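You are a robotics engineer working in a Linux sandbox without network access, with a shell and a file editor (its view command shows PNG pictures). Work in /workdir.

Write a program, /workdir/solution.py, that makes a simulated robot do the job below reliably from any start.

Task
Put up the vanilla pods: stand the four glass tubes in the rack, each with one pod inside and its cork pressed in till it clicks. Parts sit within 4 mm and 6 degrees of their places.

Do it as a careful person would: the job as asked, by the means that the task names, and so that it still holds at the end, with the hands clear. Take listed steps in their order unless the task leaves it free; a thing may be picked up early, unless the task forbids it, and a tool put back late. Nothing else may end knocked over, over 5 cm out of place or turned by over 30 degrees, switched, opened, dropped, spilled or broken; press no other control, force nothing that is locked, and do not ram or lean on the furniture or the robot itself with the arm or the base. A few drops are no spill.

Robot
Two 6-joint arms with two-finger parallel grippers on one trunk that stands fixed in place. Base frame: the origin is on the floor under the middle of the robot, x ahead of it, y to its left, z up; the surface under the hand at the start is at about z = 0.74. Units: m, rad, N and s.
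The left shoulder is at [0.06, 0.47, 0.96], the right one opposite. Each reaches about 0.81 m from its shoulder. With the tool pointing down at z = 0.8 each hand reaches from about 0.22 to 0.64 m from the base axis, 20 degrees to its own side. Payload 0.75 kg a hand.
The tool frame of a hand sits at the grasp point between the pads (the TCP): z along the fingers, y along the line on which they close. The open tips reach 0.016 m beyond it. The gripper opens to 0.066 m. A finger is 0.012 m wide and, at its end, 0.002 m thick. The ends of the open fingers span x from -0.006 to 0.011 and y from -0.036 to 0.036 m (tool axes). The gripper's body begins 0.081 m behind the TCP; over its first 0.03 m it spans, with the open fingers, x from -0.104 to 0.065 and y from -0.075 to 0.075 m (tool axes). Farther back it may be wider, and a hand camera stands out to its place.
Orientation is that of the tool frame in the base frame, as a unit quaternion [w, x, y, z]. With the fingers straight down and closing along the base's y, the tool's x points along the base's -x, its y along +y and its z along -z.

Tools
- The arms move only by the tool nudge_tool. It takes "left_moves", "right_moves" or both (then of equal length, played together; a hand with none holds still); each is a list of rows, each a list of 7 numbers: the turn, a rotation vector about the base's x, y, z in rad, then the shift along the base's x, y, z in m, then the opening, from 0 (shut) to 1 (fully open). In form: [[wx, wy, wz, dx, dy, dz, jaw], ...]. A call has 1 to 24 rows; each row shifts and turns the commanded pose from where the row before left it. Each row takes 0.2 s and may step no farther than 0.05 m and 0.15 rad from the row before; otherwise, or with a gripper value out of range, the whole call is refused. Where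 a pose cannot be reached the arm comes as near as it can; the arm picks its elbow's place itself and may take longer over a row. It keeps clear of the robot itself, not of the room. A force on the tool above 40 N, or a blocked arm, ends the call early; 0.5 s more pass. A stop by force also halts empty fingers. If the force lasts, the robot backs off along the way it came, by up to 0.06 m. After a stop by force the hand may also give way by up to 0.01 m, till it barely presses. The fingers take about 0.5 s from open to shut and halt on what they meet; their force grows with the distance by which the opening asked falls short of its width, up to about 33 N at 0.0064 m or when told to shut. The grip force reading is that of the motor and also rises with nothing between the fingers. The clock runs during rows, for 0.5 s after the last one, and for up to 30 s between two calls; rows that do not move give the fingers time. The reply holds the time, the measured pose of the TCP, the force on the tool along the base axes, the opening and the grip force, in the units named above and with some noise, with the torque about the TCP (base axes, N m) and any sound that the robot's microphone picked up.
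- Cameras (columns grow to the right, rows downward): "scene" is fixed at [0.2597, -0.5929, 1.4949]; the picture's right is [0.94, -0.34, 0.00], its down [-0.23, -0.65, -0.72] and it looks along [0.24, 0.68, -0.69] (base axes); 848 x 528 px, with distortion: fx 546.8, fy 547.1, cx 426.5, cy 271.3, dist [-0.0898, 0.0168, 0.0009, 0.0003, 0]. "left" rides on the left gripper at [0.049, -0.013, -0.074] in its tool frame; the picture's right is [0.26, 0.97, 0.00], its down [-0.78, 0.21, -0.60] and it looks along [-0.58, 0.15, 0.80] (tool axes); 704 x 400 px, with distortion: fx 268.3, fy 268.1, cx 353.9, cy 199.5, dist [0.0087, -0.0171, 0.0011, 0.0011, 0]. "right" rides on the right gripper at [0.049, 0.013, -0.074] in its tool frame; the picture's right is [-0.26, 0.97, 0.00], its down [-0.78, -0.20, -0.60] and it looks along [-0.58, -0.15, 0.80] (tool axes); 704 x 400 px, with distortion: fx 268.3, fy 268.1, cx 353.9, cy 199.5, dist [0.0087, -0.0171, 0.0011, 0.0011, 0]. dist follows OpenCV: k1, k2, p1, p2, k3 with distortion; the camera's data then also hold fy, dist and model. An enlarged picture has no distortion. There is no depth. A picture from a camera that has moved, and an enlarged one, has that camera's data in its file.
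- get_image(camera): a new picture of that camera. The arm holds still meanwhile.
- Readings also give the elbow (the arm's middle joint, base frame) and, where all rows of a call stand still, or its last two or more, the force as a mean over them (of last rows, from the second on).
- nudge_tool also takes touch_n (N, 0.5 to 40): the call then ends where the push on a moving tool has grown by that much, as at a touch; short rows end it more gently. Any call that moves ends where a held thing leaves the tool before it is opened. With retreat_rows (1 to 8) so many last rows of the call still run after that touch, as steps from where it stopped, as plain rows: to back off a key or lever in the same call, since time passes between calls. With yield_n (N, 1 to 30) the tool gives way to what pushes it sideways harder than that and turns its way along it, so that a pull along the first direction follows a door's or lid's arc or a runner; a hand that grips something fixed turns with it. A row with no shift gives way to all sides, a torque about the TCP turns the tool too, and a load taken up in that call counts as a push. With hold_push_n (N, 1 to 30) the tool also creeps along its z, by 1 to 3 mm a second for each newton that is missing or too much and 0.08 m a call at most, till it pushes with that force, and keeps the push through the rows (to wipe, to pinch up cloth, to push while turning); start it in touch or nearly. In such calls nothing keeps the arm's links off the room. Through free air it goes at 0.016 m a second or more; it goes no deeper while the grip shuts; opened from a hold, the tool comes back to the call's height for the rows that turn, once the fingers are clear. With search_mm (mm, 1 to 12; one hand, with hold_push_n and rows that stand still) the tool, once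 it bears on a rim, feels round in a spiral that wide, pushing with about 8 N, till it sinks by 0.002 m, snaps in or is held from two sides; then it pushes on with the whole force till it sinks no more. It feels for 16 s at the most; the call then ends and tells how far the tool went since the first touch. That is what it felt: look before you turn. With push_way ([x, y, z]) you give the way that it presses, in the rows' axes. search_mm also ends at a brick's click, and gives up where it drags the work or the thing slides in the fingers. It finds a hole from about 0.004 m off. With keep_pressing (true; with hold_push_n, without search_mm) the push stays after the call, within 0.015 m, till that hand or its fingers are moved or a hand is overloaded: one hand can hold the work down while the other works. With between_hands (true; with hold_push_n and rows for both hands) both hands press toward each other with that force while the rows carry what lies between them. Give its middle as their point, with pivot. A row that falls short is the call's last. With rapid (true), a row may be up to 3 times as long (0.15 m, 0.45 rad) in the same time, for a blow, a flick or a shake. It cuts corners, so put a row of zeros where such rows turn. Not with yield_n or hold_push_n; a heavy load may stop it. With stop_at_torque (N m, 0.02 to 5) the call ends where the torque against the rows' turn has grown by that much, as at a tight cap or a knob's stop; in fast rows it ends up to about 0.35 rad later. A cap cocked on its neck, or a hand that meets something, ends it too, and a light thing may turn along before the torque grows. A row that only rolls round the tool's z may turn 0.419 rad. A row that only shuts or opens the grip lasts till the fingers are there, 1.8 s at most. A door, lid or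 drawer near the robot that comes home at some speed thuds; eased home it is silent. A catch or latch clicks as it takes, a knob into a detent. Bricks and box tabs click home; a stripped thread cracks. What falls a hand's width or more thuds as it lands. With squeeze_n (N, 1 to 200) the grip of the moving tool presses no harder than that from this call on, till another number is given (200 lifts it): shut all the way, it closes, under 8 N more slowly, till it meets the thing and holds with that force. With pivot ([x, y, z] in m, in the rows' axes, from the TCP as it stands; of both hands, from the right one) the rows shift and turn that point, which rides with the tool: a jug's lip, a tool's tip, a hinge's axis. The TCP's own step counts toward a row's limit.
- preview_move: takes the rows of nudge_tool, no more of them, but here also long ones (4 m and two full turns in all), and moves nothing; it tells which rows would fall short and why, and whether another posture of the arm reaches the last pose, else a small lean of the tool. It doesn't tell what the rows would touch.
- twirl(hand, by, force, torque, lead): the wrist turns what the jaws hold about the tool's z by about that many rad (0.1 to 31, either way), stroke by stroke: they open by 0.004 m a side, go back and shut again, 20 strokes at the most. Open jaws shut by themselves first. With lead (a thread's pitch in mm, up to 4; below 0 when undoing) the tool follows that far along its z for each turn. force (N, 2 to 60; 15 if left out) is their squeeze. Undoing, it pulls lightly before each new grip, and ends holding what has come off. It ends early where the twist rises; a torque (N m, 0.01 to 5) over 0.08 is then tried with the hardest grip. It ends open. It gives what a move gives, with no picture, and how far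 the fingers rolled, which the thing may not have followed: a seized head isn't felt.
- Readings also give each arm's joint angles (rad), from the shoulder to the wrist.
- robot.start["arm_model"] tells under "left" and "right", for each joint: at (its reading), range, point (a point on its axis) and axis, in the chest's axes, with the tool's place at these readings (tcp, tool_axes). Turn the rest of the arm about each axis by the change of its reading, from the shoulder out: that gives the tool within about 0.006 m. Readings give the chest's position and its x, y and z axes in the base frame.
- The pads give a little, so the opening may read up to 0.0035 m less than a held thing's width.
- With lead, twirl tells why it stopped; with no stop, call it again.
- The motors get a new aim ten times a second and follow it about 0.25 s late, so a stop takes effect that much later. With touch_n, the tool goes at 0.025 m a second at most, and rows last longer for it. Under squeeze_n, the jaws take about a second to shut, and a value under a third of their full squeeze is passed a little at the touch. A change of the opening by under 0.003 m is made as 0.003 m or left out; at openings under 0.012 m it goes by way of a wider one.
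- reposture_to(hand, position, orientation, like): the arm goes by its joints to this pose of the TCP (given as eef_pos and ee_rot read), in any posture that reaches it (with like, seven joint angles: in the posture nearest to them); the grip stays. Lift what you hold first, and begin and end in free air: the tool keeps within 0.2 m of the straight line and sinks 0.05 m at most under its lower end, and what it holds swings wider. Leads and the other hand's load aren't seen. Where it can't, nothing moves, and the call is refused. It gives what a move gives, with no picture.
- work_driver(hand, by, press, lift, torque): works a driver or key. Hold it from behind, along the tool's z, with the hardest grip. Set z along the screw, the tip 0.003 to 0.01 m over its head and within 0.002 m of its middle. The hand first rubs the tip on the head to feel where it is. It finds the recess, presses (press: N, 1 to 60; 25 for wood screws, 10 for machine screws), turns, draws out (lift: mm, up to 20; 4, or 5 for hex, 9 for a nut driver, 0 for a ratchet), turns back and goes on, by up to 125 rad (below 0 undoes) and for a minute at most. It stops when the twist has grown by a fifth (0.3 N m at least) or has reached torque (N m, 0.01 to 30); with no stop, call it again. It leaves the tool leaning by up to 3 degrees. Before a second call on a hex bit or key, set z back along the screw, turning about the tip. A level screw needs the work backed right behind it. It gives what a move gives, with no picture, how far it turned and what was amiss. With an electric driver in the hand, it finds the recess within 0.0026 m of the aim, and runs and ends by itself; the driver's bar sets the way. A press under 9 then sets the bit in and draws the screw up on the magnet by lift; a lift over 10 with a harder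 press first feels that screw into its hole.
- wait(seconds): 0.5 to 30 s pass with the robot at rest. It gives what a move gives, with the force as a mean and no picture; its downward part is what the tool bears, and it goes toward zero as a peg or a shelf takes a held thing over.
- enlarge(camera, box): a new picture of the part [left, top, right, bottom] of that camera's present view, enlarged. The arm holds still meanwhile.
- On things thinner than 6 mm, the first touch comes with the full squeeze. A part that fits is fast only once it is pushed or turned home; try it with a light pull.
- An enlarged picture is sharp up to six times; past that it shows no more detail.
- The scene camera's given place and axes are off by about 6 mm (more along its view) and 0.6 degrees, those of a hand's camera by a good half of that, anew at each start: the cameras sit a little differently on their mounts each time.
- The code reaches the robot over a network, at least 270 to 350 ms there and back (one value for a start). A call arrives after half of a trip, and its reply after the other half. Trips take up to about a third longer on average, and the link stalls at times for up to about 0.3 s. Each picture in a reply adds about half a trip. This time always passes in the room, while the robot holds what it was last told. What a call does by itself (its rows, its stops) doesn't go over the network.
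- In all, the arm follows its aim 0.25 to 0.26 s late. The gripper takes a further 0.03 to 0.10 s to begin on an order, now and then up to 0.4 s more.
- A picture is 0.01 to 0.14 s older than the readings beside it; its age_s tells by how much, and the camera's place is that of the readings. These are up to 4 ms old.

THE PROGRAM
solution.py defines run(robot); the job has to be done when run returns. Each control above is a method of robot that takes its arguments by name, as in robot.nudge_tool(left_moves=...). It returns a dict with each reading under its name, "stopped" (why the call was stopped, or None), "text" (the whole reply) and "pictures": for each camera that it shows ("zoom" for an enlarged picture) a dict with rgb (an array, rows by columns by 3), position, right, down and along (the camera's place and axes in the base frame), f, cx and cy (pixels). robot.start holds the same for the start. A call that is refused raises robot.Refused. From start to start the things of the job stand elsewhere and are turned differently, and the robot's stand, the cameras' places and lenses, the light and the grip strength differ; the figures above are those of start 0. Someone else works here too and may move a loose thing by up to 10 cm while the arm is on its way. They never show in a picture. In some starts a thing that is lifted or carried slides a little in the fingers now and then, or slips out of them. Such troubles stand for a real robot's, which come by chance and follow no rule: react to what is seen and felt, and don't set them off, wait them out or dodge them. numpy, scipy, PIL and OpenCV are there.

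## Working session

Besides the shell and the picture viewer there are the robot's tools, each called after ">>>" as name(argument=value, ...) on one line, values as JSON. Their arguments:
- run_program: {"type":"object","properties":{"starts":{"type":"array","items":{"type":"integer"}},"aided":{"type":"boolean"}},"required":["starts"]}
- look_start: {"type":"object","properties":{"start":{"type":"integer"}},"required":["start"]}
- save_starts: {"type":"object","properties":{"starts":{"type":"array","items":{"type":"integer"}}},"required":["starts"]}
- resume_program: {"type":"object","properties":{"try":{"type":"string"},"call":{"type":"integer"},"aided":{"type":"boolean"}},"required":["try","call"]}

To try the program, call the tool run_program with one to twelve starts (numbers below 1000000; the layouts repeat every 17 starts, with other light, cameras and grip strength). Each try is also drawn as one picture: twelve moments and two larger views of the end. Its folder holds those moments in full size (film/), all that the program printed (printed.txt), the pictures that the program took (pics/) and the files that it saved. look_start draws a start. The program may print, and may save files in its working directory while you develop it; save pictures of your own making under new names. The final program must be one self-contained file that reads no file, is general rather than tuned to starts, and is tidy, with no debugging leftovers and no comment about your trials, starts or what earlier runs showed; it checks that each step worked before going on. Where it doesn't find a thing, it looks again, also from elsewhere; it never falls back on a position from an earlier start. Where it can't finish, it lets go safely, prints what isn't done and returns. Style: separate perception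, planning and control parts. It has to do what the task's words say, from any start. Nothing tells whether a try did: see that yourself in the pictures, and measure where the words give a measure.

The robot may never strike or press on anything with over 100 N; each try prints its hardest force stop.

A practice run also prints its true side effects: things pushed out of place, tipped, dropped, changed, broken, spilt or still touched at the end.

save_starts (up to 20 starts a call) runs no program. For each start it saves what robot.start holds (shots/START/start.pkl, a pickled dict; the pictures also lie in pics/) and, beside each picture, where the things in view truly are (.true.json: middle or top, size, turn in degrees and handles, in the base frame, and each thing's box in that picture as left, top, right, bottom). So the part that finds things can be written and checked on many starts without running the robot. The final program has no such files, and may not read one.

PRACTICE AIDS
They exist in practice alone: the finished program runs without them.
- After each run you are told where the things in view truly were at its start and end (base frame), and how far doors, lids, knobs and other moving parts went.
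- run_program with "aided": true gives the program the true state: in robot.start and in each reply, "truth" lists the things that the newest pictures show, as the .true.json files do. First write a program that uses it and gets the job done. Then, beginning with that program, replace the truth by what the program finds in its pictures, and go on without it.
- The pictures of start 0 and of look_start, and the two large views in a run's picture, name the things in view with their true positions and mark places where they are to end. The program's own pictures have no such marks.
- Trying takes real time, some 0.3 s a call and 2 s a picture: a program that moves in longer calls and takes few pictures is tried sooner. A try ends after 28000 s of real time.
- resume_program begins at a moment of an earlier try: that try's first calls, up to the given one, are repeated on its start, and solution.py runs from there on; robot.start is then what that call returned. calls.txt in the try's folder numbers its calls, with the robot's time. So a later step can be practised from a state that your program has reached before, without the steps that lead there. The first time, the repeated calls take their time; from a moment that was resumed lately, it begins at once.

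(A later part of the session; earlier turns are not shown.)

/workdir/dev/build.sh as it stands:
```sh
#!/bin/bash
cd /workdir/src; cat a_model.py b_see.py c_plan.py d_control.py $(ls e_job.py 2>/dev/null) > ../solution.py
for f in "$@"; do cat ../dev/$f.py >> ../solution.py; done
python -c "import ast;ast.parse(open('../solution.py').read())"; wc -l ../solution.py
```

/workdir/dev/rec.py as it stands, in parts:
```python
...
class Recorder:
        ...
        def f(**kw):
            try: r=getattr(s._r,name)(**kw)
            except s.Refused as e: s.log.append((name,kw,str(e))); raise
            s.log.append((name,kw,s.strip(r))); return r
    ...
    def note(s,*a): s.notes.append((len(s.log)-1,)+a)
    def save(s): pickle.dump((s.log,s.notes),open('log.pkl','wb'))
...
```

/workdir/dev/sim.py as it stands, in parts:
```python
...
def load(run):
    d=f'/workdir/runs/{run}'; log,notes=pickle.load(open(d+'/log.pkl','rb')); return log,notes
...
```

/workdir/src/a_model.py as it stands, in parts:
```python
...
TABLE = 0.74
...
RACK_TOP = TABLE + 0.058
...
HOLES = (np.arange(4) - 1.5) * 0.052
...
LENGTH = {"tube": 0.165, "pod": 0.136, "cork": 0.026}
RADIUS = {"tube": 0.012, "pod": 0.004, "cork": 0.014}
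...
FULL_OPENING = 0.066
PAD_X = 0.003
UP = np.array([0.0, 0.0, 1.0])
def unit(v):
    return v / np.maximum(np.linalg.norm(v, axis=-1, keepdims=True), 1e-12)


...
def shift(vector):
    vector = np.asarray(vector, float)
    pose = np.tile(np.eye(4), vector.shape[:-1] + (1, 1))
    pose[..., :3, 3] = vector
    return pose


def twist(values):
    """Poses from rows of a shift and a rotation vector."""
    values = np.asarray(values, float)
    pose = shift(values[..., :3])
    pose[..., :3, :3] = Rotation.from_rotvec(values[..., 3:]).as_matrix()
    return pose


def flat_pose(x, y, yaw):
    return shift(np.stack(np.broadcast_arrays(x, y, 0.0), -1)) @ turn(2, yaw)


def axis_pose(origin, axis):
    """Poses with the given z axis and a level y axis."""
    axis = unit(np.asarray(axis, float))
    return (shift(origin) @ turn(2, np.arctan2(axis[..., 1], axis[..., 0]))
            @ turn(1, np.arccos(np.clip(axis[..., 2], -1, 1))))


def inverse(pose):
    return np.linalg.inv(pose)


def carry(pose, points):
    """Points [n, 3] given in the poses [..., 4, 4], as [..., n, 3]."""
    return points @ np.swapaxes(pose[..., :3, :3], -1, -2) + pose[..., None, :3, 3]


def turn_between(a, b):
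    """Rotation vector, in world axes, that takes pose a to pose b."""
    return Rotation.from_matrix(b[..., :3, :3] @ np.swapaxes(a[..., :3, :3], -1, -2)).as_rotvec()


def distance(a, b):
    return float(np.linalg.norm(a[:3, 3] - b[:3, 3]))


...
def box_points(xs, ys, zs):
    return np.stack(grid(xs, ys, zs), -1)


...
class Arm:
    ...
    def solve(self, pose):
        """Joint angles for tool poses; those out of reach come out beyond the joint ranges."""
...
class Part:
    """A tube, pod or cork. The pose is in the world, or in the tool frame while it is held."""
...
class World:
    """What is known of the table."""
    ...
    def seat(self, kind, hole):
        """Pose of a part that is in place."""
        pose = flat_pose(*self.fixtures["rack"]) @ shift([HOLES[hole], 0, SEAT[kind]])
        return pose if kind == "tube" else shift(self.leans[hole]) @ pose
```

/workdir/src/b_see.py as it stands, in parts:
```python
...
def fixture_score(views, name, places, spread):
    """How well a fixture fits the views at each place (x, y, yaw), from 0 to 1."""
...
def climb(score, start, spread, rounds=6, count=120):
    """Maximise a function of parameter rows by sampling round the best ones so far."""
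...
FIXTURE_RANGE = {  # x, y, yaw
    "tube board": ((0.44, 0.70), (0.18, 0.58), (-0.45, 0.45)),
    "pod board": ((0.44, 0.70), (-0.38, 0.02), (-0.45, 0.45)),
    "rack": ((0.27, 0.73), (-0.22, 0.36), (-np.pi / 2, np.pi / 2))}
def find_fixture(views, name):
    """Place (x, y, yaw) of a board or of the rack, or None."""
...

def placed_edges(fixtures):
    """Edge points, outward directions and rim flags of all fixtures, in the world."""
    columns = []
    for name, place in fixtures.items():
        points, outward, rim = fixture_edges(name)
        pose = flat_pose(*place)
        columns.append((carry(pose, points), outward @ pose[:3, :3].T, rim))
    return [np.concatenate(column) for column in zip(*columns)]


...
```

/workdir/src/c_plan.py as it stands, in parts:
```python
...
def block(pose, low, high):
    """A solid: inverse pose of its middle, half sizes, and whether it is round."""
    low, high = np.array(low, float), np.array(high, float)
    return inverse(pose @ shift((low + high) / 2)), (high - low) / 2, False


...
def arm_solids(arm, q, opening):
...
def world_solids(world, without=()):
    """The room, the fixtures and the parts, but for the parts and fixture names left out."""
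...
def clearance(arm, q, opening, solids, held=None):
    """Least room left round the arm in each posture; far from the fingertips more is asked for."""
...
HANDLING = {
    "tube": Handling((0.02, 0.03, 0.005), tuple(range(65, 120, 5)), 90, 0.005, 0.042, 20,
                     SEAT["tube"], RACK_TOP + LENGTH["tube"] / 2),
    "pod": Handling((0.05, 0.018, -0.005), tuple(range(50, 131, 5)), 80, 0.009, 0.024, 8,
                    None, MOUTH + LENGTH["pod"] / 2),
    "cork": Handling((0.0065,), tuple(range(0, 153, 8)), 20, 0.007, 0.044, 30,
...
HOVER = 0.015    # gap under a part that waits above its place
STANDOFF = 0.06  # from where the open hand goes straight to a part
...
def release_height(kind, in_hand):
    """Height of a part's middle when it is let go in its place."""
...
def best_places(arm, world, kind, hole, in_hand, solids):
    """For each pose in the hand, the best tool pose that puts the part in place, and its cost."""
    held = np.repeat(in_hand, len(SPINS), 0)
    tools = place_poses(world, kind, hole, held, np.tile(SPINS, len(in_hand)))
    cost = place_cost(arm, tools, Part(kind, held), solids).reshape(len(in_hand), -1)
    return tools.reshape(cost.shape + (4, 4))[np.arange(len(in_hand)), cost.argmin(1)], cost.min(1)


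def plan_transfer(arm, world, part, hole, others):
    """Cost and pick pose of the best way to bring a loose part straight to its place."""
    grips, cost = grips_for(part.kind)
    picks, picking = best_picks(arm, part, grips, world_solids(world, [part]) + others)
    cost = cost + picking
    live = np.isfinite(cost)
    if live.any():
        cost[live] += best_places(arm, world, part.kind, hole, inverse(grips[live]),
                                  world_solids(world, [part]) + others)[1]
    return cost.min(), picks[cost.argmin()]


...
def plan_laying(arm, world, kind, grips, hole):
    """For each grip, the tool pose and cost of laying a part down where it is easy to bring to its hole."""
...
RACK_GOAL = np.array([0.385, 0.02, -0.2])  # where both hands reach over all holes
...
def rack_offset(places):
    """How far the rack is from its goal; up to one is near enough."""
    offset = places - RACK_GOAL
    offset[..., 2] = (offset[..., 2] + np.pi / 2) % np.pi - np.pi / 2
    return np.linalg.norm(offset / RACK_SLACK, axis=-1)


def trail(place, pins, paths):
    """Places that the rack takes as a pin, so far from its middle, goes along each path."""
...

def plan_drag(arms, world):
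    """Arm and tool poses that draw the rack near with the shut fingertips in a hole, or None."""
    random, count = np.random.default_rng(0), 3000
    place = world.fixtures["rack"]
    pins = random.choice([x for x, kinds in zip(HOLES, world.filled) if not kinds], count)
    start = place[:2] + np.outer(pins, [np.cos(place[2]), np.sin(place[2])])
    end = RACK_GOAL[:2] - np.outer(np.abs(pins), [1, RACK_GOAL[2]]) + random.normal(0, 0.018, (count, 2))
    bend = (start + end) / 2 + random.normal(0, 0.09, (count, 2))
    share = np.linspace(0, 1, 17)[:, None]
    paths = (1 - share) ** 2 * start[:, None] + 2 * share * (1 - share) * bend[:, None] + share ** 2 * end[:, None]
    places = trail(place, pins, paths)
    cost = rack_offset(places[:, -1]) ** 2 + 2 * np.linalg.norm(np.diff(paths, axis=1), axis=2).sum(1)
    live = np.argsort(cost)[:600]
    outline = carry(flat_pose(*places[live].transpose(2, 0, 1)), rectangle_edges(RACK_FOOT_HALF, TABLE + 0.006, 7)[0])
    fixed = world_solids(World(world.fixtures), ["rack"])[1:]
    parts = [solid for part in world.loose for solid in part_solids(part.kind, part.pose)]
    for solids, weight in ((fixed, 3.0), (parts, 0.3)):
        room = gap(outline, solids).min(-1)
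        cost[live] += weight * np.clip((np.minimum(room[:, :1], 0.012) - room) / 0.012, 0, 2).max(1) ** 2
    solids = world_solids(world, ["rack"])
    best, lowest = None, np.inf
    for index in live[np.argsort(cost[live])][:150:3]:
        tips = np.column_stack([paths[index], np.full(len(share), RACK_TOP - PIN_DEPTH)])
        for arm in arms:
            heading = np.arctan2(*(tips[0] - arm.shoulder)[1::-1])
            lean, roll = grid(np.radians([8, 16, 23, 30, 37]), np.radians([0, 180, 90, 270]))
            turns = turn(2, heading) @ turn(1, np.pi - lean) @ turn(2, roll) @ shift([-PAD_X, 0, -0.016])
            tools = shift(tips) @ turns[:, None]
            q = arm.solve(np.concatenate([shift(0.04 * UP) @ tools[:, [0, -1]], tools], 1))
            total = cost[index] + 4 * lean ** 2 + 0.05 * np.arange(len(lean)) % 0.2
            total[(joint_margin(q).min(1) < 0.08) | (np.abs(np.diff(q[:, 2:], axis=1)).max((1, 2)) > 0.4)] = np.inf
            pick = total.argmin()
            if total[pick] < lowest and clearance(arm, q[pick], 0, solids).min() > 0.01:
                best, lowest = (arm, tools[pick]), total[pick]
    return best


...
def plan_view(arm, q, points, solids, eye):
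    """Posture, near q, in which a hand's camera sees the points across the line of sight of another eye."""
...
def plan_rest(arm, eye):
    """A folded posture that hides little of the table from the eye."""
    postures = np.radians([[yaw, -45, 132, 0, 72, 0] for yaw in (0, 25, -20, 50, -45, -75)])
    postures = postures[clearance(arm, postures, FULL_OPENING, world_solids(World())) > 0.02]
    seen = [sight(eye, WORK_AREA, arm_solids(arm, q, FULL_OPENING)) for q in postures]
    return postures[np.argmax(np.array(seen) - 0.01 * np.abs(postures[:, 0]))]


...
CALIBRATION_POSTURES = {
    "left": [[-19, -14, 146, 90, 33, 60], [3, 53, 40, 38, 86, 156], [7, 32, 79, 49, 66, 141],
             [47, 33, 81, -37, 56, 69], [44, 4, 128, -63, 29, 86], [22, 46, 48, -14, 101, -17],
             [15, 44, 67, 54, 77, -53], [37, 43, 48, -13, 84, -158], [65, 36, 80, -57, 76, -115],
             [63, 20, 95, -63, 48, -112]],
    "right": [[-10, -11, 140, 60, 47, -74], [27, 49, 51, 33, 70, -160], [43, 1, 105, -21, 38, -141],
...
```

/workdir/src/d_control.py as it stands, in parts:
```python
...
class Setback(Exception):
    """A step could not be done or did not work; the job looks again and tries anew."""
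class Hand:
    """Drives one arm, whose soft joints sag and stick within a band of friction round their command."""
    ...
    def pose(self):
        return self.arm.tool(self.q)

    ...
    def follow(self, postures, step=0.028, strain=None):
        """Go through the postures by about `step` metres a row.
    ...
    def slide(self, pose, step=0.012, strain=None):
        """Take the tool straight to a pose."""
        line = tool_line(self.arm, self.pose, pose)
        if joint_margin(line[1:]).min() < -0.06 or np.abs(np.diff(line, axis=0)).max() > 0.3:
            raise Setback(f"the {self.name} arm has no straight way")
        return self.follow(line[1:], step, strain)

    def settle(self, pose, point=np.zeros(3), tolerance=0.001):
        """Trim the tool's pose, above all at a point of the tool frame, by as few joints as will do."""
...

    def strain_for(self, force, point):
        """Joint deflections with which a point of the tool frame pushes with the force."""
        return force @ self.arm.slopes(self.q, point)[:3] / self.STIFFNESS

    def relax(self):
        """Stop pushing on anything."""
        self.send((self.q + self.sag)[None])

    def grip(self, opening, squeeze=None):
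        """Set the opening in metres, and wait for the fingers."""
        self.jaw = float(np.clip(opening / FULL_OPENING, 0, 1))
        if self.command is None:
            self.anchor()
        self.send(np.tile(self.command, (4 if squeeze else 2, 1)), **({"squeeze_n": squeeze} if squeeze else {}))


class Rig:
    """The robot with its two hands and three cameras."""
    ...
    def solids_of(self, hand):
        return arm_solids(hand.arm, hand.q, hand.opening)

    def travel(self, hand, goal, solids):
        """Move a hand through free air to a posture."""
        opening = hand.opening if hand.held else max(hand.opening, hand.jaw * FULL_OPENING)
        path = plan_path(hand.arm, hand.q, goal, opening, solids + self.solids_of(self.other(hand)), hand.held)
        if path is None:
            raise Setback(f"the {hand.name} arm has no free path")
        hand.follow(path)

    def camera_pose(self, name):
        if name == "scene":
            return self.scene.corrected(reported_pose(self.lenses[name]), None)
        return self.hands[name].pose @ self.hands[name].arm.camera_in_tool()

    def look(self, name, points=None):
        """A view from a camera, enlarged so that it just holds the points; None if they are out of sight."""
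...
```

View /workdir/tmp/a.png

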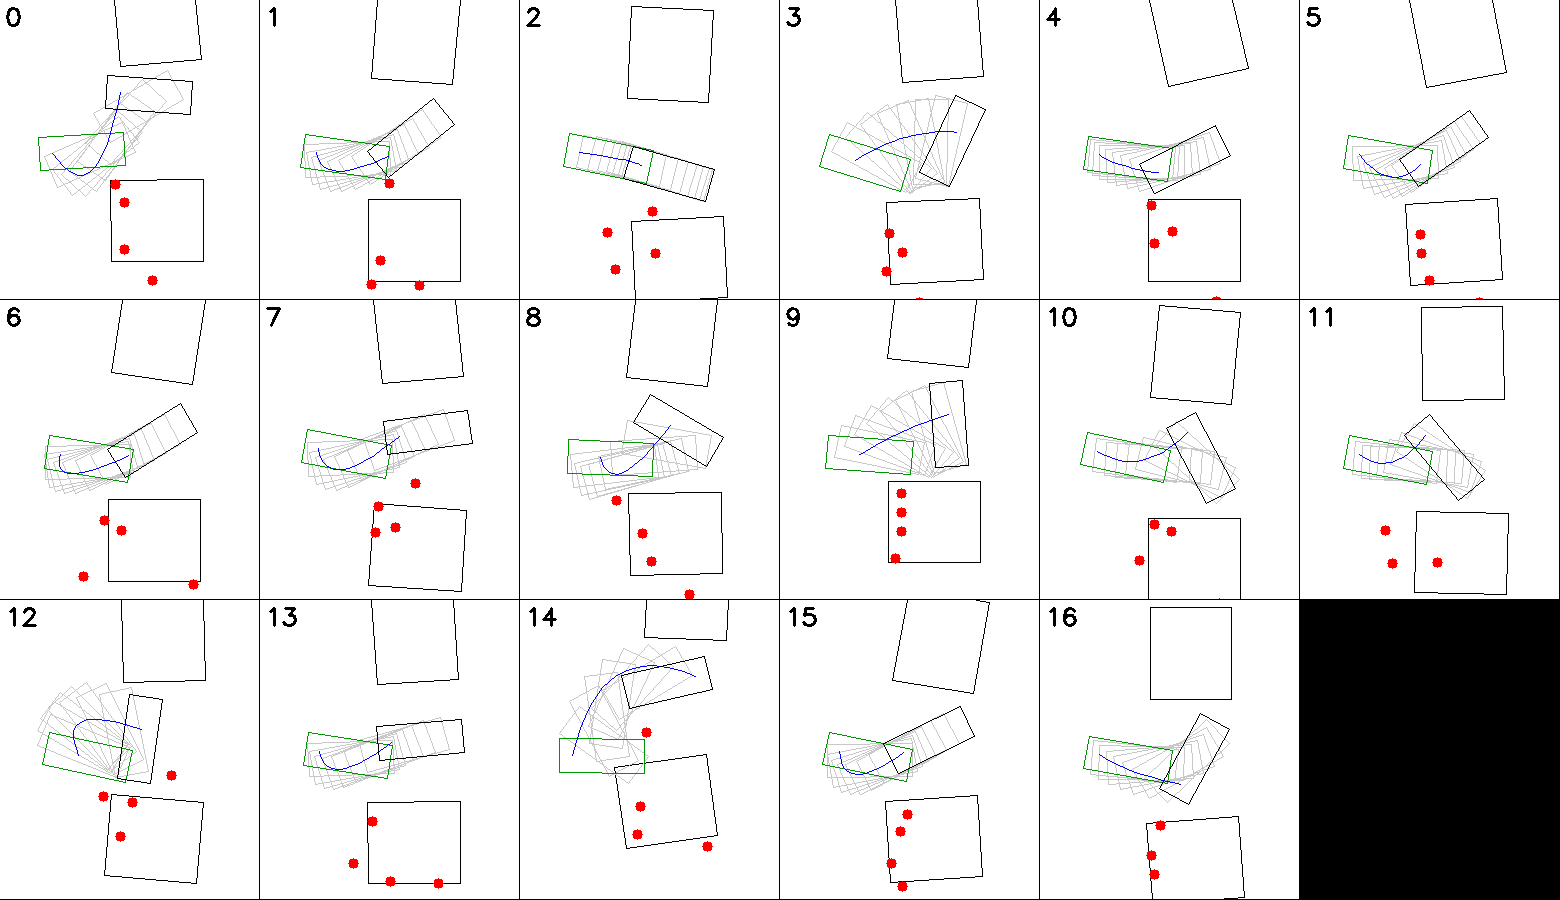

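```bash
cd /workdir/src; python - <<'EOF'
s=open('c_plan.py').read()
s=s.replace('''    """Arm and tool poses that draw the rack near with the shut fingertips in a hole, or None."""
    random, count = np.random.default_rng(0), 3000''','''    """Arm and tool poses that draw the rack nearer with the shut fingertips in a hole, or None."""
    random, count = np.random.default_rng(0), 6000''')
s=s.replace("random.normal(0, 0.018, (count, 2))","random.normal(0, 0.025, (count, 2))")
s=s.replace('''    cost = rack_offset(places[:, -1]) ** 2 + 2 * np.linalg.norm(np.diff(paths, axis=1), axis=2).sum(1)
    live = np.argsort(cost)[:600]
''','''    length = np.linalg.norm(np.diff(paths, axis=1), axis=2).sum(1)
    cost = rack_offset(places[:, -1]) ** 2 + 2 * length + 0.3 * np.abs(np.diff(places[..., 2])).sum(1)
    live = np.argsort(cost)[:1500]
''')
s=s.replace("((fixed, 3.0), (parts, 0.3))","((fixed, 10.0), (parts, 0.3))").replace("np.clip((np.minimum(room[:, :1], 0.012) - room) / 0.012, 0, 2)","np.clip((np.minimum(room[:, :1], 0.015) - room) / 0.015, 0, 2)")
s=s.replace("best, lowest = None, np.inf\n    for index in live[np.argsort(cost[live])][:150:3]:","best, lowest = None, rack_offset(place) ** 2\n    for index in live[np.argsort(cost[live])][:80]:")
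s=s.replace("total = cost[index] + 4 * lean ** 2 + 0.05 * np.arange(len(lean)) % 0.2","total = cost[index] + 4 * lean ** 2 + 0.1 * np.abs(np.sin(roll))")
open('c_plan.py','w').write(s)
EOF
cat > e_job.py <<'EOF'


# =============================================================================
# The job
# =============================================================================

KINDS = ("tube", "pod", "cork")
SURVEY_AREAS = [box_points([x - 0.15, x + 0.15], [y - 0.2, y + 0.2], [TABLE])
                for x, y in ((0.55, 0.42), (0.55, 0.1), (0.55, -0.25), (0.33, -0.2), (0.33, 0.25))]
GRIP_WIDTH = {"tube": (0.019, 0.027), "pod": (0.002, 0.011), "cork": (0.022, 0.031)}


def surround(part, margin):
    """Corners of a box round a part."""
    wide, long = RADIUS[part.kind] + margin, LENGTH[part.kind] / 2 + margin
    return carry(part.pose, box_points([-wide, wide], [-wide, wide], [-long, long]))


class Job:
    def __init__(self, robot):
        self.rig, self.world = Rig(robot), World()
        self.hands = list(self.rig.hands.values())
        self.eye = self.rig.camera_pose("scene")[:3, 3]
        self.rests = {hand: plan_rest(hand.arm, self.eye) for hand in self.hands}

    # ------------------------------------------------------------------ getting ready

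    def park(self, hands, solids):
        for hand in hands:
            if np.abs(hand.q - self.rests[hand]).max() > 0.05:
                hand.jaw = 0.0
                self.rig.travel(hand, self.rests[hand], solids)

    def calibrate(self):
        """Find the boards and the rack, and learn from them where the hands and cameras truly are."""
        solids = world_solids(World()) + [block(np.eye(4), (0.3, -1, 0), (1, 1, 0.82))]
        self.park(self.hands[::-1], solids)
        views = [self.rig.look("scene")]
        fixtures = {name: find_fixture(views, name) for name in FIXTURE_RANGE}
        if any(place is None for place in fixtures.values()):
            raise Setback("the rack or a board is not in sight")
        views += [self.rig.look("scene", area) for area in SURVEY_AREAS[:3]]
        for hand in self.hands:
            for posture in np.radians(CALIBRATION_POSTURES[hand.name]):
                self.rig.travel(hand, posture, solids)
                views.append(self.rig.look(hand.name))
            self.park([hand], solids)
        if not calibrate(views, fixtures):
            raise Setback("the pictures do not agree with each other")
        self.world.fixtures = fixtures

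    def survey(self):
        """With the arms out of the way, find everything anew."""
        self.park(self.hands, world_solids(self.world))
        views = [self.rig.look("scene", area) for area in SURVEY_AREAS]
        self.world = find_world(views, self.world)

    def draw_rack(self):
        """Draw the rack to where both hands reach over it. Returns whether it had to be moved."""
        plan = plan_drag([hand.arm for hand in self.hands], self.world)
        if plan is None:
            return False
        hand, tools = self.rig.hands[plan[0].name], plan[1]
        hand.jaw = 0.0
        self.rig.travel(hand, hand.arm.solve(shift(0.04 * UP) @ tools[0]), world_solids(self.world))
        hand.settle(shift(0.04 * UP) @ tools[0], tolerance=0.002)
        place = self.world.fixtures["rack"]
        seen = refit_fixture([self.rig.look("scene", rack_outline(place))], "rack", place)
        if seen is None or np.abs(seen - place).max() > 0.03 or np.abs(seen - place)[:2].max() > 0.004:
            raise Setback("the rack has been moved")
        hand.slide(tools[0], 0.008)
        hand.settle(tools[0], tolerance=0.002)
        try:
            if distance(hand.pose, tools[0]) > 0.006:
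                raise Setback("the fingertips did not get into the rack's hole")
            hand.haul(tools[1:])
        finally:
            hand.relax()
            hand.slide(shift(0.045 * UP) @ hand.pose, 0.008, strain=0)
        self.world.fixtures["rack"] = trail_end(place, tools)
        return True

    # ------------------------------------------------------------------ taking a part

    def choose(self, kind, hole):
        """The hand, part and pick pose to go on with, and whether the part can go straight to the hole."""
        pairs = [(hand, part) for hand in self.hands for part in self.world.loose if part.kind == kind]
        for planner in (plan_transfer, plan_relay):
            plans = [planner(hand.arm, self.world, part, hole) for hand, part in pairs]
            if any(np.isfinite(cost) for cost, _ in plans):
                best = np.argmin([cost for cost, _ in plans])
                return pairs[best] + (plans[best][1], planner)
        raise Setback(f"no {kind} is within reach" if pairs else f"no loose {kind} is in sight")

    def fetch(self, hand, part, pick, replan):
        """Go to a part, look at it from near by, grip it and lift it."""
        handling = HANDLING[part.kind]
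        hand.jaw = handling.opening / FULL_OPENING
        for _ in range(3):
            self.rig.travel(hand, hand.arm.solve(pick @ shift(-STANDOFF * UP)), world_solids(self.world))
            views = self.rig.look_with(("scene", hand.name), surround(part, 0.03))
            seen = refit_part(views, part, self.world)
            if seen is None:
                raise Setback(f"the {part.kind} is not where it was seen")
            moved = distance(seen.pose, part.pose) + 0.03 * np.linalg.norm(turn_between(seen.pose, part.pose))
            pick, part.pose = seen.pose @ inverse(part.pose) @ pick, seen.pose
            if moved < 0.006:
                break
            cost, pick = replan()
            if not np.isfinite(cost):
                raise Setback(f"the {part.kind} is not within reach")
        else:
            raise Setback(f"the {part.kind} is seen in a new place each time")
        for back in (0.022, 0.0):
            hand.slide(pick @ shift(-back * UP))
            hand.settle(pick @ shift(-back * UP), tolerance=0.001 + back / 20)
        if distance(hand.pose, pick) < 0.004:
            hand.grip(0, handling.squeeze)
        if not self.grips(hand, part.kind):
            hand.grip(handling.opening)
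            hand.slide(pick @ shift(-STANDOFF * UP))
            raise Setback(f"the fingers did not get hold of the {part.kind}")
        hand.held = Part(part.kind, inverse(pick) @ part.pose)
        self.world.loose.remove(part)
        hand.slide(shift(0.06 * UP) @ pick)
        self.check_hold(hand)

    @staticmethod
    def grips(hand, kind):
        return GRIP_WIDTH[kind][0] < hand.opening < GRIP_WIDTH[kind][1]

    def check_hold(self, hand):
        if hand.opening < GRIP_WIDTH[hand.held.kind][0] / 2:
            kind, hand.held = hand.held.kind, None
            raise Setback(f"the {kind} slipped out of the fingers")

    def let_go(self, hand):
        """Open the fingers and draw them back."""
        hand.grip(2 * RADIUS[hand.held.kind] + 0.012)
        hand.held = None
        hand.slide(hand.pose @ shift(-0.025 * UP), 0.008)
        hand.slide(hand.pose @ shift((0.025 - STANDOFF) * UP))

    def lay_down(self, hand, hole):
        """Lay the held part on the free table."""
        kind = hand.held.kind
        tools, cost = plan_laying(hand.arm, self.world, kind, inverse(hand.held.pose)[None], hole)
        if not np.isfinite(cost[0]):
            raise Setback(f"there is no place to lay the {kind} down")
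        self.rig.travel(hand, hand.arm.solve(shift(0.04 * UP) @ tools[0]), world_solids(self.world))
        self.check_hold(hand)
        hand.slide(shift(0.008 * UP) @ tools[0])
        hand.settle(tools[0])
        self.world.loose.append(Part(kind, hand.pose @ hand.held.pose))
        self.let_go(hand)

    # ------------------------------------------------------------------ putting a part in place

    def watch(self, watcher, points, solids):
        """Bring a hand to where its camera sees the points."""
        watcher.jaw = 0.0
        for posture in plan_view(watcher.arm, watcher.q, points, solids, self.eye)[:4]:
            try:
                if np.abs(posture - watcher.q).max() > 0.01:
                    self.rig.travel(watcher, posture, world_solids(self.world))
                return
            except Setback:
                continue
        self.park([watcher], world_solids(self.world))

    def plan_place(self, hand, hole):
        """Tool poses at which the held part waits above its hole and is let go in it."""
        held = hand.held
        tools, cost = best_places(hand.arm, self.world, held.kind, hole, held.pose[None], world_solids(self.world))
        if not np.isfinite(cost[0]):
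            raise Setback(f"the {held.kind} cannot be put in as it is held")
        return shift((HANDLING[held.kind].entry + HOVER - release_height(held.kind, held.pose)) * UP) @ tools[0], tools[0]

    def aim(self, hand, hole):
        """Hold the part just above its hole, as seen from two sides. Returns the tool pose that puts it in."""
        kind, watcher = hand.held.kind, self.rig.other(hand)
        hover, place = self.plan_place(hand, hole)
        waiting = Part(kind, hover @ hand.held.pose)
        points = carry(waiting.pose, np.linspace(-LENGTH[kind] / 2 - HOVER + 0.004, LENGTH[kind] / 2, 5)[:, None] * UP)
        busy = [solid for tool in (hover, place, place @ shift(-STANDOFF * UP))
                for solid in arm_solids(hand.arm, hand.arm.solve(tool), 0.04)]
        self.watch(watcher, points, world_solids(self.world) + busy + self.rig.solids_of(hand))
        for _ in range(5):
            foot = carry(hand.held.pose, -LENGTH[kind] / 2 * UP[None])[0]
            if distance(hand.pose, hover) > 0.01:
                self.rig.travel(hand, hand.arm.solve(hover), world_solids(self.world))
            hand.settle(hover, foot)
            self.check_hold(hand)
            believed = Part(kind, hand.pose @ hand.held.pose)
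            area = np.vstack([surround(believed, 0.025), surround(Part("tube", self.world.seat("tube", hole)), 0.03)])
            views = self.rig.look_with(("scene", watcher.name, hand.name), area)
            refit_place(views, self.world, hole)
            seen = refit_held(views, believed, hand.pose)
            if seen is None:
                raise Setback(f"the {kind} is not seen in the fingers")
            hand.held.pose = inverse(hand.pose) @ seen.pose
            hover, place = self.plan_place(hand, hole)
            ends = np.array([[-0.5], [0.5]]) * LENGTH[kind] * UP
            off = carry(hover @ hand.held.pose, ends) - carry(seen.pose, ends)
            if np.linalg.norm(off, axis=1).max() < 0.004:
                return place
        raise Setback(f"the {kind} does not come to rest above its hole")

    def lower(self, hand, place):
        """Bring the held part down into its hole, making sure that it has entered."""
        kind = hand.held.kind
        foot = carry(hand.held.pose, -LENGTH[kind] / 2 * UP[None])[0]
        entry = shift((HANDLING[kind].entry - release_height(kind, hand.held.pose)) * UP) @ place
        hand.slide(shift(0.005 * UP) @ entry, 0.006)
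        hand.settle(shift(0.005 * UP) @ entry, foot, 0.0007)
        inside = shift(-min(0.014, distance(entry, place)) * UP) @ entry
        hand.slide(inside, 0.004, strain=0)
        if kind == "cork":
            return self.press(hand, place)
        if hand.pose[2, 3] > inside[2, 3] + 0.006:
            hand.slide(shift(HOVER * UP) @ entry, strain=0)
            raise Setback(f"the {kind} did not enter")
        hand.slide(place, 0.008, strain=0)

    def press(self, hand, place):
        """Push the held cork home."""
        point = hand.held.pose[:3, 3]
        for force in (4, 8, 12, 16, 20, 25, 30):
            text = hand.follow([hand.q], strain=hand.strain_for(-force * UP, point))
            if "click" in text:
                break
        hand.relax()

    def put_in(self, hand, hole):
        kind = hand.held.kind
        self.lower(hand, self.aim(hand, hole))
        self.let_go(hand)
        self.world.filled[hole].add(kind)
        views = self.rig.look_with(("scene", self.rig.other(hand).name), surround(Part("tube", self.world.seat("tube", hole)), 0.03))
        if not is_in_place(views, self.world, kind, hole):
            raise Setback(f"the {kind} is not in its place")

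    # ------------------------------------------------------------------ the whole

    def missing(self):
        return [(kind, hole) for kind in KINDS for hole in reversed(range(len(HOLES)))
                if kind not in self.world.filled[hole]]

    def step(self):
        kind, hole = self.missing()[0]
        hand, part, pick, planner = self.choose(kind, hole)
        other = self.rig.other(hand)
        if clearance(hand.arm, hand.arm.solve(pick), 0.04, self.rig.solids_of(other)) < 0.06:
            self.park([other], world_solids(self.world))
        self.fetch(hand, part, pick, lambda: planner(hand.arm, self.world, part, hole))
        if planner is plan_transfer:
            self.put_in(hand, hole)
        else:
            self.lay_down(hand, hole)
            self.survey()


def run(robot):
    job = Job(robot)
    job.calibrate()
    job.survey()
    while rack_offset(job.world.fixtures["rack"]) > 1 and job.draw_rack():
        job.survey()
    while job.missing():
        job.step()
    job.survey()
EOF
python - <<'EOF'
s=open('/workdir/src/c_plan.py').read()
s=s.replace('def plan_transfer(arm, world, part, hole, others):','def plan_transfer(arm, world, part, hole):').replace('world_solids(world, [part]) + others','world_solids(world, [part])')
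s=s.replace('''def plan_drag(''','''def trail_end(place, tools):
    """Where the rack ends when the fingertips in its hole go through the tool poses."""
    path = carry(tools, np.array([[PAD_X, 0, 0.016]]))[:, 0, :2]
    pin = (path[0] - place[:2]) @ [np.cos(place[2]), np.sin(place[2])]
    return trail(place, np.array([pin]), path[None])[0, -1]


def plan_drag(''')
open('/workdir/src/c_plan.py','w').write(s)
s=open('/workdir/src/d_control.py').read()
s=s.replace('''    def strain_for(''','''    def haul(self, poses):
        """Take the tool through poses against a load that is learned on the way."""
        strain = np.zeros(6)
        for q in self.arm.solve(poses):
            self.follow([q], 0.008, strain)
            strain = np.clip(strain + 0.6 * (q - self.q), -0.12, 0.12)

    def strain_for(''')
s+='''
    def look_with(self, names, points):
        return [view for view in (self.look(name, points) for name in names) if view is not None]
'''
open('/workdir/src/d_control.py','w').write(s)
s=open('/workdir/src/b_see.py').read()
s=s.replace('''def placed_edges(''','''def refit_fixture(views, name, place):
    """Place of a fixture that is about where it was, or None."""
    place = climb(lambda rows: fixture_score(views, name, rows, 0.003), place, [0.004, 0.004, 0.03], 5)[0]
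    return place if fixture_score(views, name, place[None], 0.004)[0] > 0.3 else None


def rack_outline(place):
    return carry(flat_pose(*place), box_points([-0.14, 0.14], [-0.07, 0.07], [TABLE, RACK_TOP]))


def placed_edges(''')
open('/workdir/src/b_see.py','w').write(s)
EOF
cd ../dev; python t20.py | cut -c1-110 | awk 'NR==1||NR==4||NR==10||NR==15'; python - <<'EOF'
from sim import *
log,_=load('010_start0'); print([l for l in log if l[0]=='enlarge'][1][2]['truth']); print([l for l in log if l[0]=='nudge_tool'][1][2].keys());print([l for l in log if l[0]=='nudge_tool'][1][2]['text']); print([l for l in log if l[0]=='nudge_tool'][1][2].get('truth'))
EOF
```

```text
0 left pin 0.078 lean   8 head  -33 xup -0.0 ytilt   8 off 1.37 [0.369 0.048 3.217] 0.5s
3 left pin 0.026 lean  30 head  -34 xup -0.5 ytilt   0 off 0.40 [0.382 0.02  2.814] 0.4s
9 left pin 0.026 lean  16 head  -31 xup -0.3 ytilt   0 off 0.61 [0.384 0.027 3.13 ] 0.5s
14 left pin 0.078 lean   8 head  -32 xup -0.1 ytilt   0 off 2.21 [ 0.379  0.057 -2.743] 0.5s
[{'name': 'tube rack', 'centre': [0.553, 0.194, 0.769], 'size': [0.23, 0.09, 0.058], 'yaw': 176.0, 'tilt': 0, 'foot_top_z': [0.74, 0.798]}, {'name': 'glass tube', 'centre': [0.566, 0.492, 0.767], 'size': [0.024, 0.024, 0.165], 'yaw': 95.0, 'tilt': 90, 'foot_top_z': [0.753, 0.781]}, {'name': 'glass tube', 'centre': [0.571, 0.436, 0.767], 'size': [0.024, 0.024, 0.165], 'yaw': 95.0, 'tilt': 90, 'foot_top_z': [0.753, 0.781]}, {'name': 'glass tube', 'centre': [0.577, 0.373, 0.767], 'size': [0.024, 0.024, 0.165], 'yaw': 95.0, 'tilt': 90, 'foot_top_z': [0.753, 0.781]}, {'name': 'glass tube', 'centre': [0.582, 0.313, 0.767], 'size': [0.024, 0.024, 0.165], 'yaw': 95.0, 'tilt': 90, 'foot_top_z': [0.753, 0.781]}, {'name': 'whole vanilla pod', 'centre': [0.61, -0.067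, 0.764], 'size': [0.009, 0.005, 0.136], 'yaw': 90.0, 'tilt': 90, 'foot_top_z': [0.761, 0.767]}, {'name': 'whole vanilla pod', 'centre': [0.61, -0.119, 0.764], 'size': [0.009, 0.005, 0.136], 'yaw': 90.0, 'tilt': 90, 'foot_top_z': [0.761, 0.767]}, {'name': 'whole vanilla pod', 'centre': [0.611, -0.171, 0.764], 'size': [0.009, 0.005, 0.136], 'yaw': 90.0, 'tilt': 90, 'foot_top_z': [0.761, 0.767]}, {'name': 'whole vanilla pod', 'centre': [0.611, -0.223, 0.764], 'size': [0.009, 0.005, 0.136], 'yaw': 90.0, 'tilt': 90, 'foot_top_z': [0.761, 0.767]}, {'name': 'cork', 'centre': [0.461, -0.048, 0.762], 'size': [0.028, 0.028, 0.026], 'yaw': 89.0, 'tilt': 0, 'foot_top_z': [0.749, 0.775]}, {'name': 'cork', 'centre': [0.562, -0.309, 0.753], 'size': [0.028, 0.028, 0.026], 'yaw': 109.0, 'tilt': 180, 'foot_top_z': [0.74, 0.766]}, {'name': 'cork', 'centre': [0.486, -0.097, 0.762], 'size': [0.028, 0.028, 0.026], 'yaw': 75.0, 'tilt': 3, 'foot_top_z': [0.748, 0.776]}, {'name': 'cork', 'centre': [0.486, -0.225, 0.763], 'size': [0.028, 0.028, 0.026], 'yaw': -90.0, 'tilt': 0, 'foot_top_z': [0.75, 0.776]}, {'name': 'tube board', 'centre': [0.574, 0.404, 0.751], 'size': [0.25, 0.22, 0.023], 'yaw': -85.0, 'tilt': 0, 'foot_top_z': [0.74, 0.763]}]
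dict_keys(['stopped', 'text', 't', 'left_eef_pos', 'left_ee_rot', 'left_ft_force', 'left_moment', 'left_gripper_width', 'left_finger_force', 'left_joint angles', 'left_elbow', 'right_eef_pos', 'right_ee_rot', 'right_ft_force', 'right_moment', 'right_gripper_width', 'right_finger_force', 'right_joint angles', 'right_elbow', "right joints allow a turn about the tool's z of", 'chest position', 'chest axes', 'truth', 'pictures'])
t: 8.3
left_eef_pos: [0.3108, 0.1692, 1.045]
left_ee_rot: [-0.004, 0.002, 1.0, 0.006]
left_ft_force: [-0.2, 0.0, -0.9]
left_moment: [-0.07, 0.02, 0.0]
left_gripper_width: 0.0659
left_finger_force: 0.0
left_joint angles: [0.876, 0.119, 0.0, 1.473, -0.002, 1.566, 0.873]
left_elbow: [0.121, 0.3968, 1.2511]
right_eef_pos: [0.2011, -0.6119, 1.0483]
right_ee_rot: [0.178, 0.376, 0.906, -0.074]
right_ft_force: [3.5, -3.2, 4.5]
right_moment: [0.3, 0.15, 0.02]
right_gripper_width: 0.0
right_finger_force: 26.3
right_joint angles: [-0.789, -0.805, 0.0, 2.3, 0.0, 1.257, -0.002]
right_elbow: [-0.0631, -0.346, 1.211]
right joints allow a turn about the tool's z of: [2.967, -2.967]
chest position: [0.0, -0.0001, 0.9599]
chest axes: [[1.0, 0.0, 0.0], [0.0, 1.0, 0.0], [0.0, 0.0, 1.0]]
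[{'name': 'tube rack', 'centre': [0.553, 0.194, 0.769], 'size': [0.23, 0.09, 0.058], 'yaw': 176.0, 'tilt': 0, 'foot_top_z': [0.74, 0.798]}, {'name': 'glass tube', 'centre': [0.566, 0.492, 0.767], 'size': [0.024, 0.024, 0.165], 'yaw': 95.0, 'tilt': 90, 'foot_top_z': [0.753, 0.781]}, {'name': 'glass tube', 'centre': [0.571, 0.436, 0.767], 'size': [0.024, 0.024, 0.165], 'yaw': 95.0, 'tilt': 90, 'foot_top_z': [0.753, 0.781]}, {'name': 'glass tube', 'centre': [0.577, 0.373, 0.767], 'size': [0.024, 0.024, 0.165], 'yaw': 95.0, 'tilt': 90, 'foot_top_z': [0.753, 0.781]}, {'name': 'glass tube', 'centre': [0.582, 0.313, 0.767], 'size': [0.024, 0.024, 0.165], 'yaw': 95.0, 'tilt': 90, 'foot_top_z': [0.753, 0.781]}, {'name': 'whole vanilla pod', 'centre': [0.61, -0.067, 0.764], 'size': [0.009, 0.005, 0.136], 'yaw': 90.0, 'tilt': 90, 'foot_top_z': [0.761, 0.767]}, {'name': 'whole vanilla pod', 'centre': [0.61, -0.119, 0.764], 'size': [0.009, 0.005, 0.136], 'yaw': 90.0, 'tilt': 90, 'foot_top_z': [0.761, 0.767]}, {'name': 'whole vanilla pod', 'centre': [0.611, -0.171, 0.764], 'size': [0.009, 0.005, 0.136], 'yaw': 90.0, 'tilt': 90, 'foot_top_z': [0.761, 0.767]}, {'name': 'whole vanilla pod', 'centre': [0.611, -0.223, 0.764], 'size': [0.009, 0.005, 0.136], 'yaw': 90.0, 'tilt': 90, 'foot_top_z': [0.761, 0.767]}, {'name': 'cork', 'centre': [0.461, -0.048, 0.762], 'size': [0.028, 0.028, 0.026], 'yaw': 89.0, 'tilt': 0, 'foot_top_z': [0.749, 0.775]}, {'name': 'cork', 'centre': [0.562, -0.309, 0.753], 'size': [0.028, 0.028, 0.026], 'yaw': 109.0, 'tilt': 180, 'foot_top_z': [0.74, 0.766]}, {'name': 'cork', 'centre': [0.486, -0.097, 0.762], 'size': [0.028, 0.028, 0.026], 'yaw': 75.0, 'tilt': 3, 'foot_top_z': [0.748, 0.776]}, {'name': 'cork', 'centre': [0.486, -0.225, 0.763], 'size': [0.028, 0.028,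 0.026], 'yaw': -90.0, 'tilt': 0, 'foot_top_z': [0.75, 0.776]}]
```

```bash
cd /workdir/dev; cat > aid.py <<'EOF'


# ---- dev: perception replaced by truth
KN={'glass tube':'tube','whole vanilla pod':'pod','cork':'cork'}
def t_axis(t): return Rotation.from_euler('ZX',[t['yaw'],t['tilt']],degrees=True).as_matrix()[:,2]
G=np.eye(4)
def t_all(views):
    out=[]
    for v in views[::-1]:
        for t in v.truth or []:
            if not any(o['name']==t['name'] and np.linalg.norm(np.subtract(o['centre'],t['centre']))<.004 for o in out): out.append(t)
    return out
def t_parts(views): return [Part(KN[t['name']],G@axis_pose(t['centre'],t_axis(t))) for t in t_all(views) if t['name'] in KN]
_calibrate=calibrate
def calibrate(views,fixtures):
    global G
    ok=_calibrate(views,fixtures); T={t['name']:t for t in t_all(views)}; print(list(T))
    names={'rack':'tube rack','tube board':'tube board','pod board':[n for n in T if n not in KN and 'pod' in n][0]}
    A=np.array([T[names[n]]['centre'][:2] for n in fixtures]); B=np.array([fixtures[n][:2] for n in fixtures]); a=A-A.mean(0); b=B-B.mean(0)
    yaw=np.arctan2((a[:,0]*b[:,1]-a[:,1]*b[:,0]).sum(),(a*b).sum()); G=flat_pose(*B.mean(0),yaw)@flat_pose(*-A.mean(0),0)
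    print('G',G[:2,3].round(4),round(yaw,4),'resid',((carry(G,np.c_[A,0*A[:,0]])[:,:2]-B)*1e3).round(1).tolist()); REC.note('G',G); return ok
def near(views,part,r):
    P=[p for p in t_parts(views) if p.kind==part.kind and distance(p.pose,part.pose)<r]
    if not P: return None
    p=min(P,key=lambda p:distance(p.pose,part.pose)); a,b=part.pose[:3,2],p.pose[:3,2]; c=np.cross(a,b)
    T=twist(np.r_[0,0,0,unit(c)*np.arctan2(np.linalg.norm(c),a@b)])@part.pose; T[:3,3]=p.pose[:3,3]; return Part(part.kind,T)
def find_world(views,old):
    w=World(dict(old.fixtures)); r=find_fixture(views,'rack'); r=refit_fixture(views,'rack',r); r[2]=(r[2]-RACK_GOAL[2]+np.pi/2)%np.pi-np.pi/2+RACK_GOAL[2]; w.fixtures['rack']=r
    for p in t_parts(views):
        h=[k for k in range(4) if distance(w.seat(p.kind,k),p.pose)<.012]
        if h: w.filled[h[0]].add(p.kind)
        else: w.loose.append(p)
    for k in range(4):
        if 'pod' in old.filled[k]: w.filled[k].add('pod')
    return w
def refit_part(views,part,world): return near(views,part,.02)
def refit_place(views,world,hole):
    r=refit_fixture(views[:1],'rack',world.fixtures['rack'])
    if r is not None: world.fixtures['rack']=r
    t=near(views,Part('tube',world.seat('tube',hole)),.01)
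    if t and 'tube' in world.filled[hole]: world.leans[hole]=(carry(t.pose,UP[None]*.0825)[0]-world.seat('tube',hole)[:3,3])*[1,1,0]
def refit_held(views,part,tool): return near(views,part,.04)
def is_in_place(views,world,kind,hole):
    p=near(views,Part(kind,world.seat(kind,hole)),.03)
    print('placed',kind,hole,p and ((p.pose[:3,3]-world.seat(kind,hole)[:3,3])*1e3).round(1),p and np.degrees(np.arccos(p.pose[2,2])).round(1)); return True
EOF
cat > spy.py <<'EOF'


# ---- dev: notes on every perception call and job step
import copy
_look=Rig.look
def look(self,name,points=None):
    v=_look(self,name,points)
    if v is not None: v.truth=self.readings.get('truth'); v.call=len(REC.log)-1; v.name=name
    return v
Rig.look=look
def plain(a):
    if isinstance(a,View): return ('view',a.call)
    if isinstance(a,Part): return ('part',a.kind,a.pose.copy(),a.score)
    if isinstance(a,World): return ('world',copy.deepcopy(a.fixtures),[plain(p) for p in a.loose],copy.deepcopy(a.filled),a.leans.copy())
    if isinstance(a,Hand): return a.name
    if isinstance(a,(list,tuple)): return [plain(b) for b in a]
    if callable(a): return None
    return copy.deepcopy(a)
def spied(name,f):
    def g(*a,**k):
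        before=plain(a); r=f(*a,**k); REC.note('see',name,before,plain(r)); return r
    return g
for _n in ('find_world','refit_part','refit_place','refit_held','is_in_place'): globals()[_n]=spied(_n,globals()[_n])
def stepped(name,f):
    def g(self,*a,**k):
        REC.note('job',name,[x.name if isinstance(x,Hand) else x for x in a if isinstance(x,(Hand,int,str))],time.process_time())
        r=f(self,*a,**k)
        if name=='calibrate': REC.note('cal',{h.name:h.arm.errors.copy() for h in self.hands},self.rig.scene.errors.copy(),copy.deepcopy(self.world.fixtures),{h.name:h.arm.mount for h in self.hands})
        if name in('survey','put_in'): REC.save()
        return r
    return g
for _n in ('calibrate','survey','draw_rack','choose','fetch','lay_down','aim','lower','press','let_go','put_in'):
    if hasattr(Job,_n): setattr(Job,_n,stepped(_n,getattr(Job,_n)))
_settle=Hand.settle
def settle(self,pose,point=np.zeros(3),tolerance=.001):
    n=len(REC.log); e0=(carry(self.pose,point[None])-carry(pose,point[None]))[0]; _settle(self,pose,point,tolerance)
    REC.note('settle',len(REC.log)-n,tolerance,e0,(carry(self.pose,point[None])-carry(pose,point[None]))[0],turn_between(pose,self.pose))
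Hand.settle=settle
EOF
./build.sh aid spy rec
```

```text
1510 ../solution.py
```

>>> run_program(starts=[9,0], aided=true)

```text
start 9: the program ran to its end; ended at 189 s after 79 calls; force stops 0; side effects: none; picture: runs/012_start9/film.png
truly, at the start (base frame, m): tube rack middle [0.606, 0.114, 0.769], turned 94.0 degrees; glass tube middle [0.573, 0.492, 0.767], turned 84.0 degrees; glass tube middle [0.567, 0.436, 0.767], turned 84.0 degrees; glass tube middle [0.56, 0.372, 0.767], turned 84.0 degrees; glass tube middle [0.553, 0.313, 0.767], turned 84.0 degrees; whole vanilla pod middle [0.603, -0.071, 0.764], turned 90.0 degrees; whole vanilla pod middle [0.603, -0.123, 0.764], turned 90.0 degrees; whole vanilla pod middle [0.603, -0.175, 0.764], turned 90.0 degrees; whole vanilla pod middle [0.603, -0.227, 0.764], turned 90.0 degrees; cork middle [0.478, -0.072, 0.763], turned -90.0 degrees; cork middle [0.478, -0.124, 0.763], turned -90.0 degrees; cork middle [0.478, -0.176, 0.763], turned -90.0 degrees; cork middle [0.463, -0.249, 0.762], turned -4.0 degrees; pod board middle [0.568, -0.15, 0.753], turned -90.0 degrees; tube board middle [0.563, 0.404, 0.751], turned -96.0 degrees
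truly, at the end (base frame, m): tube rack middle [0.547, 0.115, 0.769], turned 118.0 degrees; glass tube middle [0.573, 0.492, 0.767], turned 84.0 degrees; glass tube middle [0.567, 0.436, 0.767], turned 84.0 degrees; glass tube middle [0.56, 0.372, 0.767], turned 84.0 degrees; glass tube middle [0.553, 0.313, 0.767], turned 84.0 degrees; whole vanilla pod middle [0.603, -0.071, 0.764], turned 90.0 degrees; whole vanilla pod middle [0.603, -0.123, 0.764], turned 90.0 degrees; whole vanilla pod middle [0.603, -0.175, 0.764], turned 90.0 degrees; whole vanilla pod middle [0.603, -0.227, 0.764], turned 90.0 degrees; cork middle [0.478, -0.072, 0.763], turned -90.0 degrees; cork middle [0.478, -0.124, 0.763], turned -90.0 degrees; cork middle [0.478, -0.176, 0.763], turned -90.0 degrees; cork middle [0.463, -0.249, 0.762], turned -4.0 degrees; tube board middle [0.563, 0.404, 0.751], turned -96.0 degrees; vanilla leaflet middle [0.819, 0.043, 0.873], turned -88.0 degrees; pod board middle [0.568, -0.15, 0.753], turned -90.0 degrees
['tube rack', 'glass tube', 'whole vanilla pod', 'cork', 'pod board', 'tube board', 'vanilla leaflet']
G [-0.0035 -0.0008] -0.0032 resid [[-0.0, 0.1], [0.0, 0.2], [0.0, -0.3]]
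Traceback (most recent call last):
  File "solution.py", line 1508, in run
    try: _run(REC)
         ~~~~^^^^^
  File "solution.py", line 1398, in run
    while rack_offset(job.world.fixtures["rack"]) > 1 and job.draw_rack():
                                                          ~~~~~~~~~~~~~^^
  File "solution.py", line 1474, in g
    r=f(self,*a,**k)
  File "solution.py", line 1207, in draw_rack
    hand.haul(tools[1:])
    ~~~~~~~~~^^^^^^^^^^^
  File "solution.py", line 1054, in haul
    self.follow([q], 0.008, strain)
    ~~~~~~~~~~~^^^^^^^^^^^^^^^^^^^^
  File "solution.py", line 1020, in follow
    text = self.send(np.array(commands + commands[-1:] * 2 + [reached + offset]))
  File "solution.py", line 997, in send
    raise Setback(f"the {self.name} arm stopped: {reply['stopped'] or 'out of reach'}")
<run_path>.Setback: the left arm stopped: stopped in row 9 (left hand): the arm was blocked (hand on something outside); the commanded pose is now the measured one

start 0: the program ran to its end; ended at 197 s after 77 calls; force stops 0; side effects: none; picture: runs/012_start0/film.png
truly, at the start (base frame, m): tube rack middle [0.553, 0.194, 0.769], turned 176.0 degrees; glass tube middle [0.566, 0.492, 0.767], turned 95.0 degrees; glass tube middle [0.571, 0.436, 0.767], turned 95.0 degrees; glass tube middle [0.577, 0.373, 0.767], turned 95.0 degrees; glass tube middle [0.582, 0.313, 0.767], turned 95.0 degrees; whole vanilla pod middle [0.61, -0.067, 0.764], turned 90.0 degrees; whole vanilla pod middle [0.61, -0.119, 0.764], turned 90.0 degrees; whole vanilla pod middle [0.611, -0.171, 0.764], turned 90.0 degrees; whole vanilla pod middle [0.611, -0.223, 0.764], turned 90.0 degrees; cork middle [0.461, -0.048, 0.762], turned 89.0 degrees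; cork middle [0.562, -0.309, 0.753], turned 109.0 degrees; cork middle [0.486, -0.097, 0.762], turned 75.0 degrees; cork middle [0.486, -0.225, 0.763], turned -90.0 degrees
truly, at the end (base frame, m): tube rack middle [0.543, 0.149, 0.769], turned -161.0 degrees; glass tube middle [0.566, 0.492, 0.767], turned 95.0 degrees; glass tube middle [0.571, 0.436, 0.767], turned 95.0 degrees; glass tube middle [0.577, 0.373, 0.767], turned 95.0 degrees; glass tube middle [0.582, 0.313, 0.767], turned 95.0 degrees; whole vanilla pod middle [0.61, -0.067, 0.764], turned 90.0 degrees; whole vanilla pod middle [0.61, -0.119, 0.764], turned 90.0 degrees; whole vanilla pod middle [0.611, -0.171, 0.764], turned 90.0 degrees; whole vanilla pod middle [0.611, -0.223, 0.764], turned 90.0 degrees; cork middle [0.461, -0.048, 0.762], turned 89.0 degrees; cork middle [0.562, -0.309, 0.753], turned 109.0 degrees; cork middle [0.486, -0.097, 0.762], turned 75.0 degrees; cork middle [0.486, -0.225, 0.763], turned -90.0 degrees; pod board middle [0.575, -0.146, 0.753], turned -90.0 degrees; tube board middle [0.574, 0.404, 0.751], turned -85.0 degrees; vanilla leaflet middle [0.831, 0.075, 0.873], turned -89.0 degrees
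['tube rack', 'glass tube', 'whole vanilla pod', 'cork', 'pod board', 'tube board', 'vanilla leaflet']
G [ 0.0002 -0.0005] -0.0004 resid [[-0.1, -0.2], [-0.0, -0.1], [0.1, 0.3]]
Traceback (most recent call last):
  File "solution.py", line 1508, in run
    try: _run(REC)
         ~~~~^^^^^
  File "solution.py", line 1398, in run
    while rack_offset(job.world.fixtures["rack"]) > 1 and job.draw_rack():
                                                          ~~~~~~~~~~~~~^^
  File "solution.py", line 1474, in g
    r=f(self,*a,**k)
  File "solution.py", line 1207, in draw_rack
    hand.haul(tools[1:])
    ~~~~~~~~~^^^^^^^^^^^
  File "solution.py", line 1054, in haul
    self.follow([q], 0.008, strain)
    ~~~~~~~~~~~^^^^^^^^^^^^^^^^^^^^
  File "solution.py", line 1020, in follow
    text = self.send(np.array(commands + commands[-1:] * 2 + [reached + offset]))
  File "solution.py", line 997, in send
    raise Setback(f"the {self.name} arm stopped: {reply['stopped'] or 'out of reach'}")
<run_path>.Setback: the left arm stopped: stopped in row 9 (left hand): the arm was blocked (hand on something outside); the commanded pose is now the measured one
```

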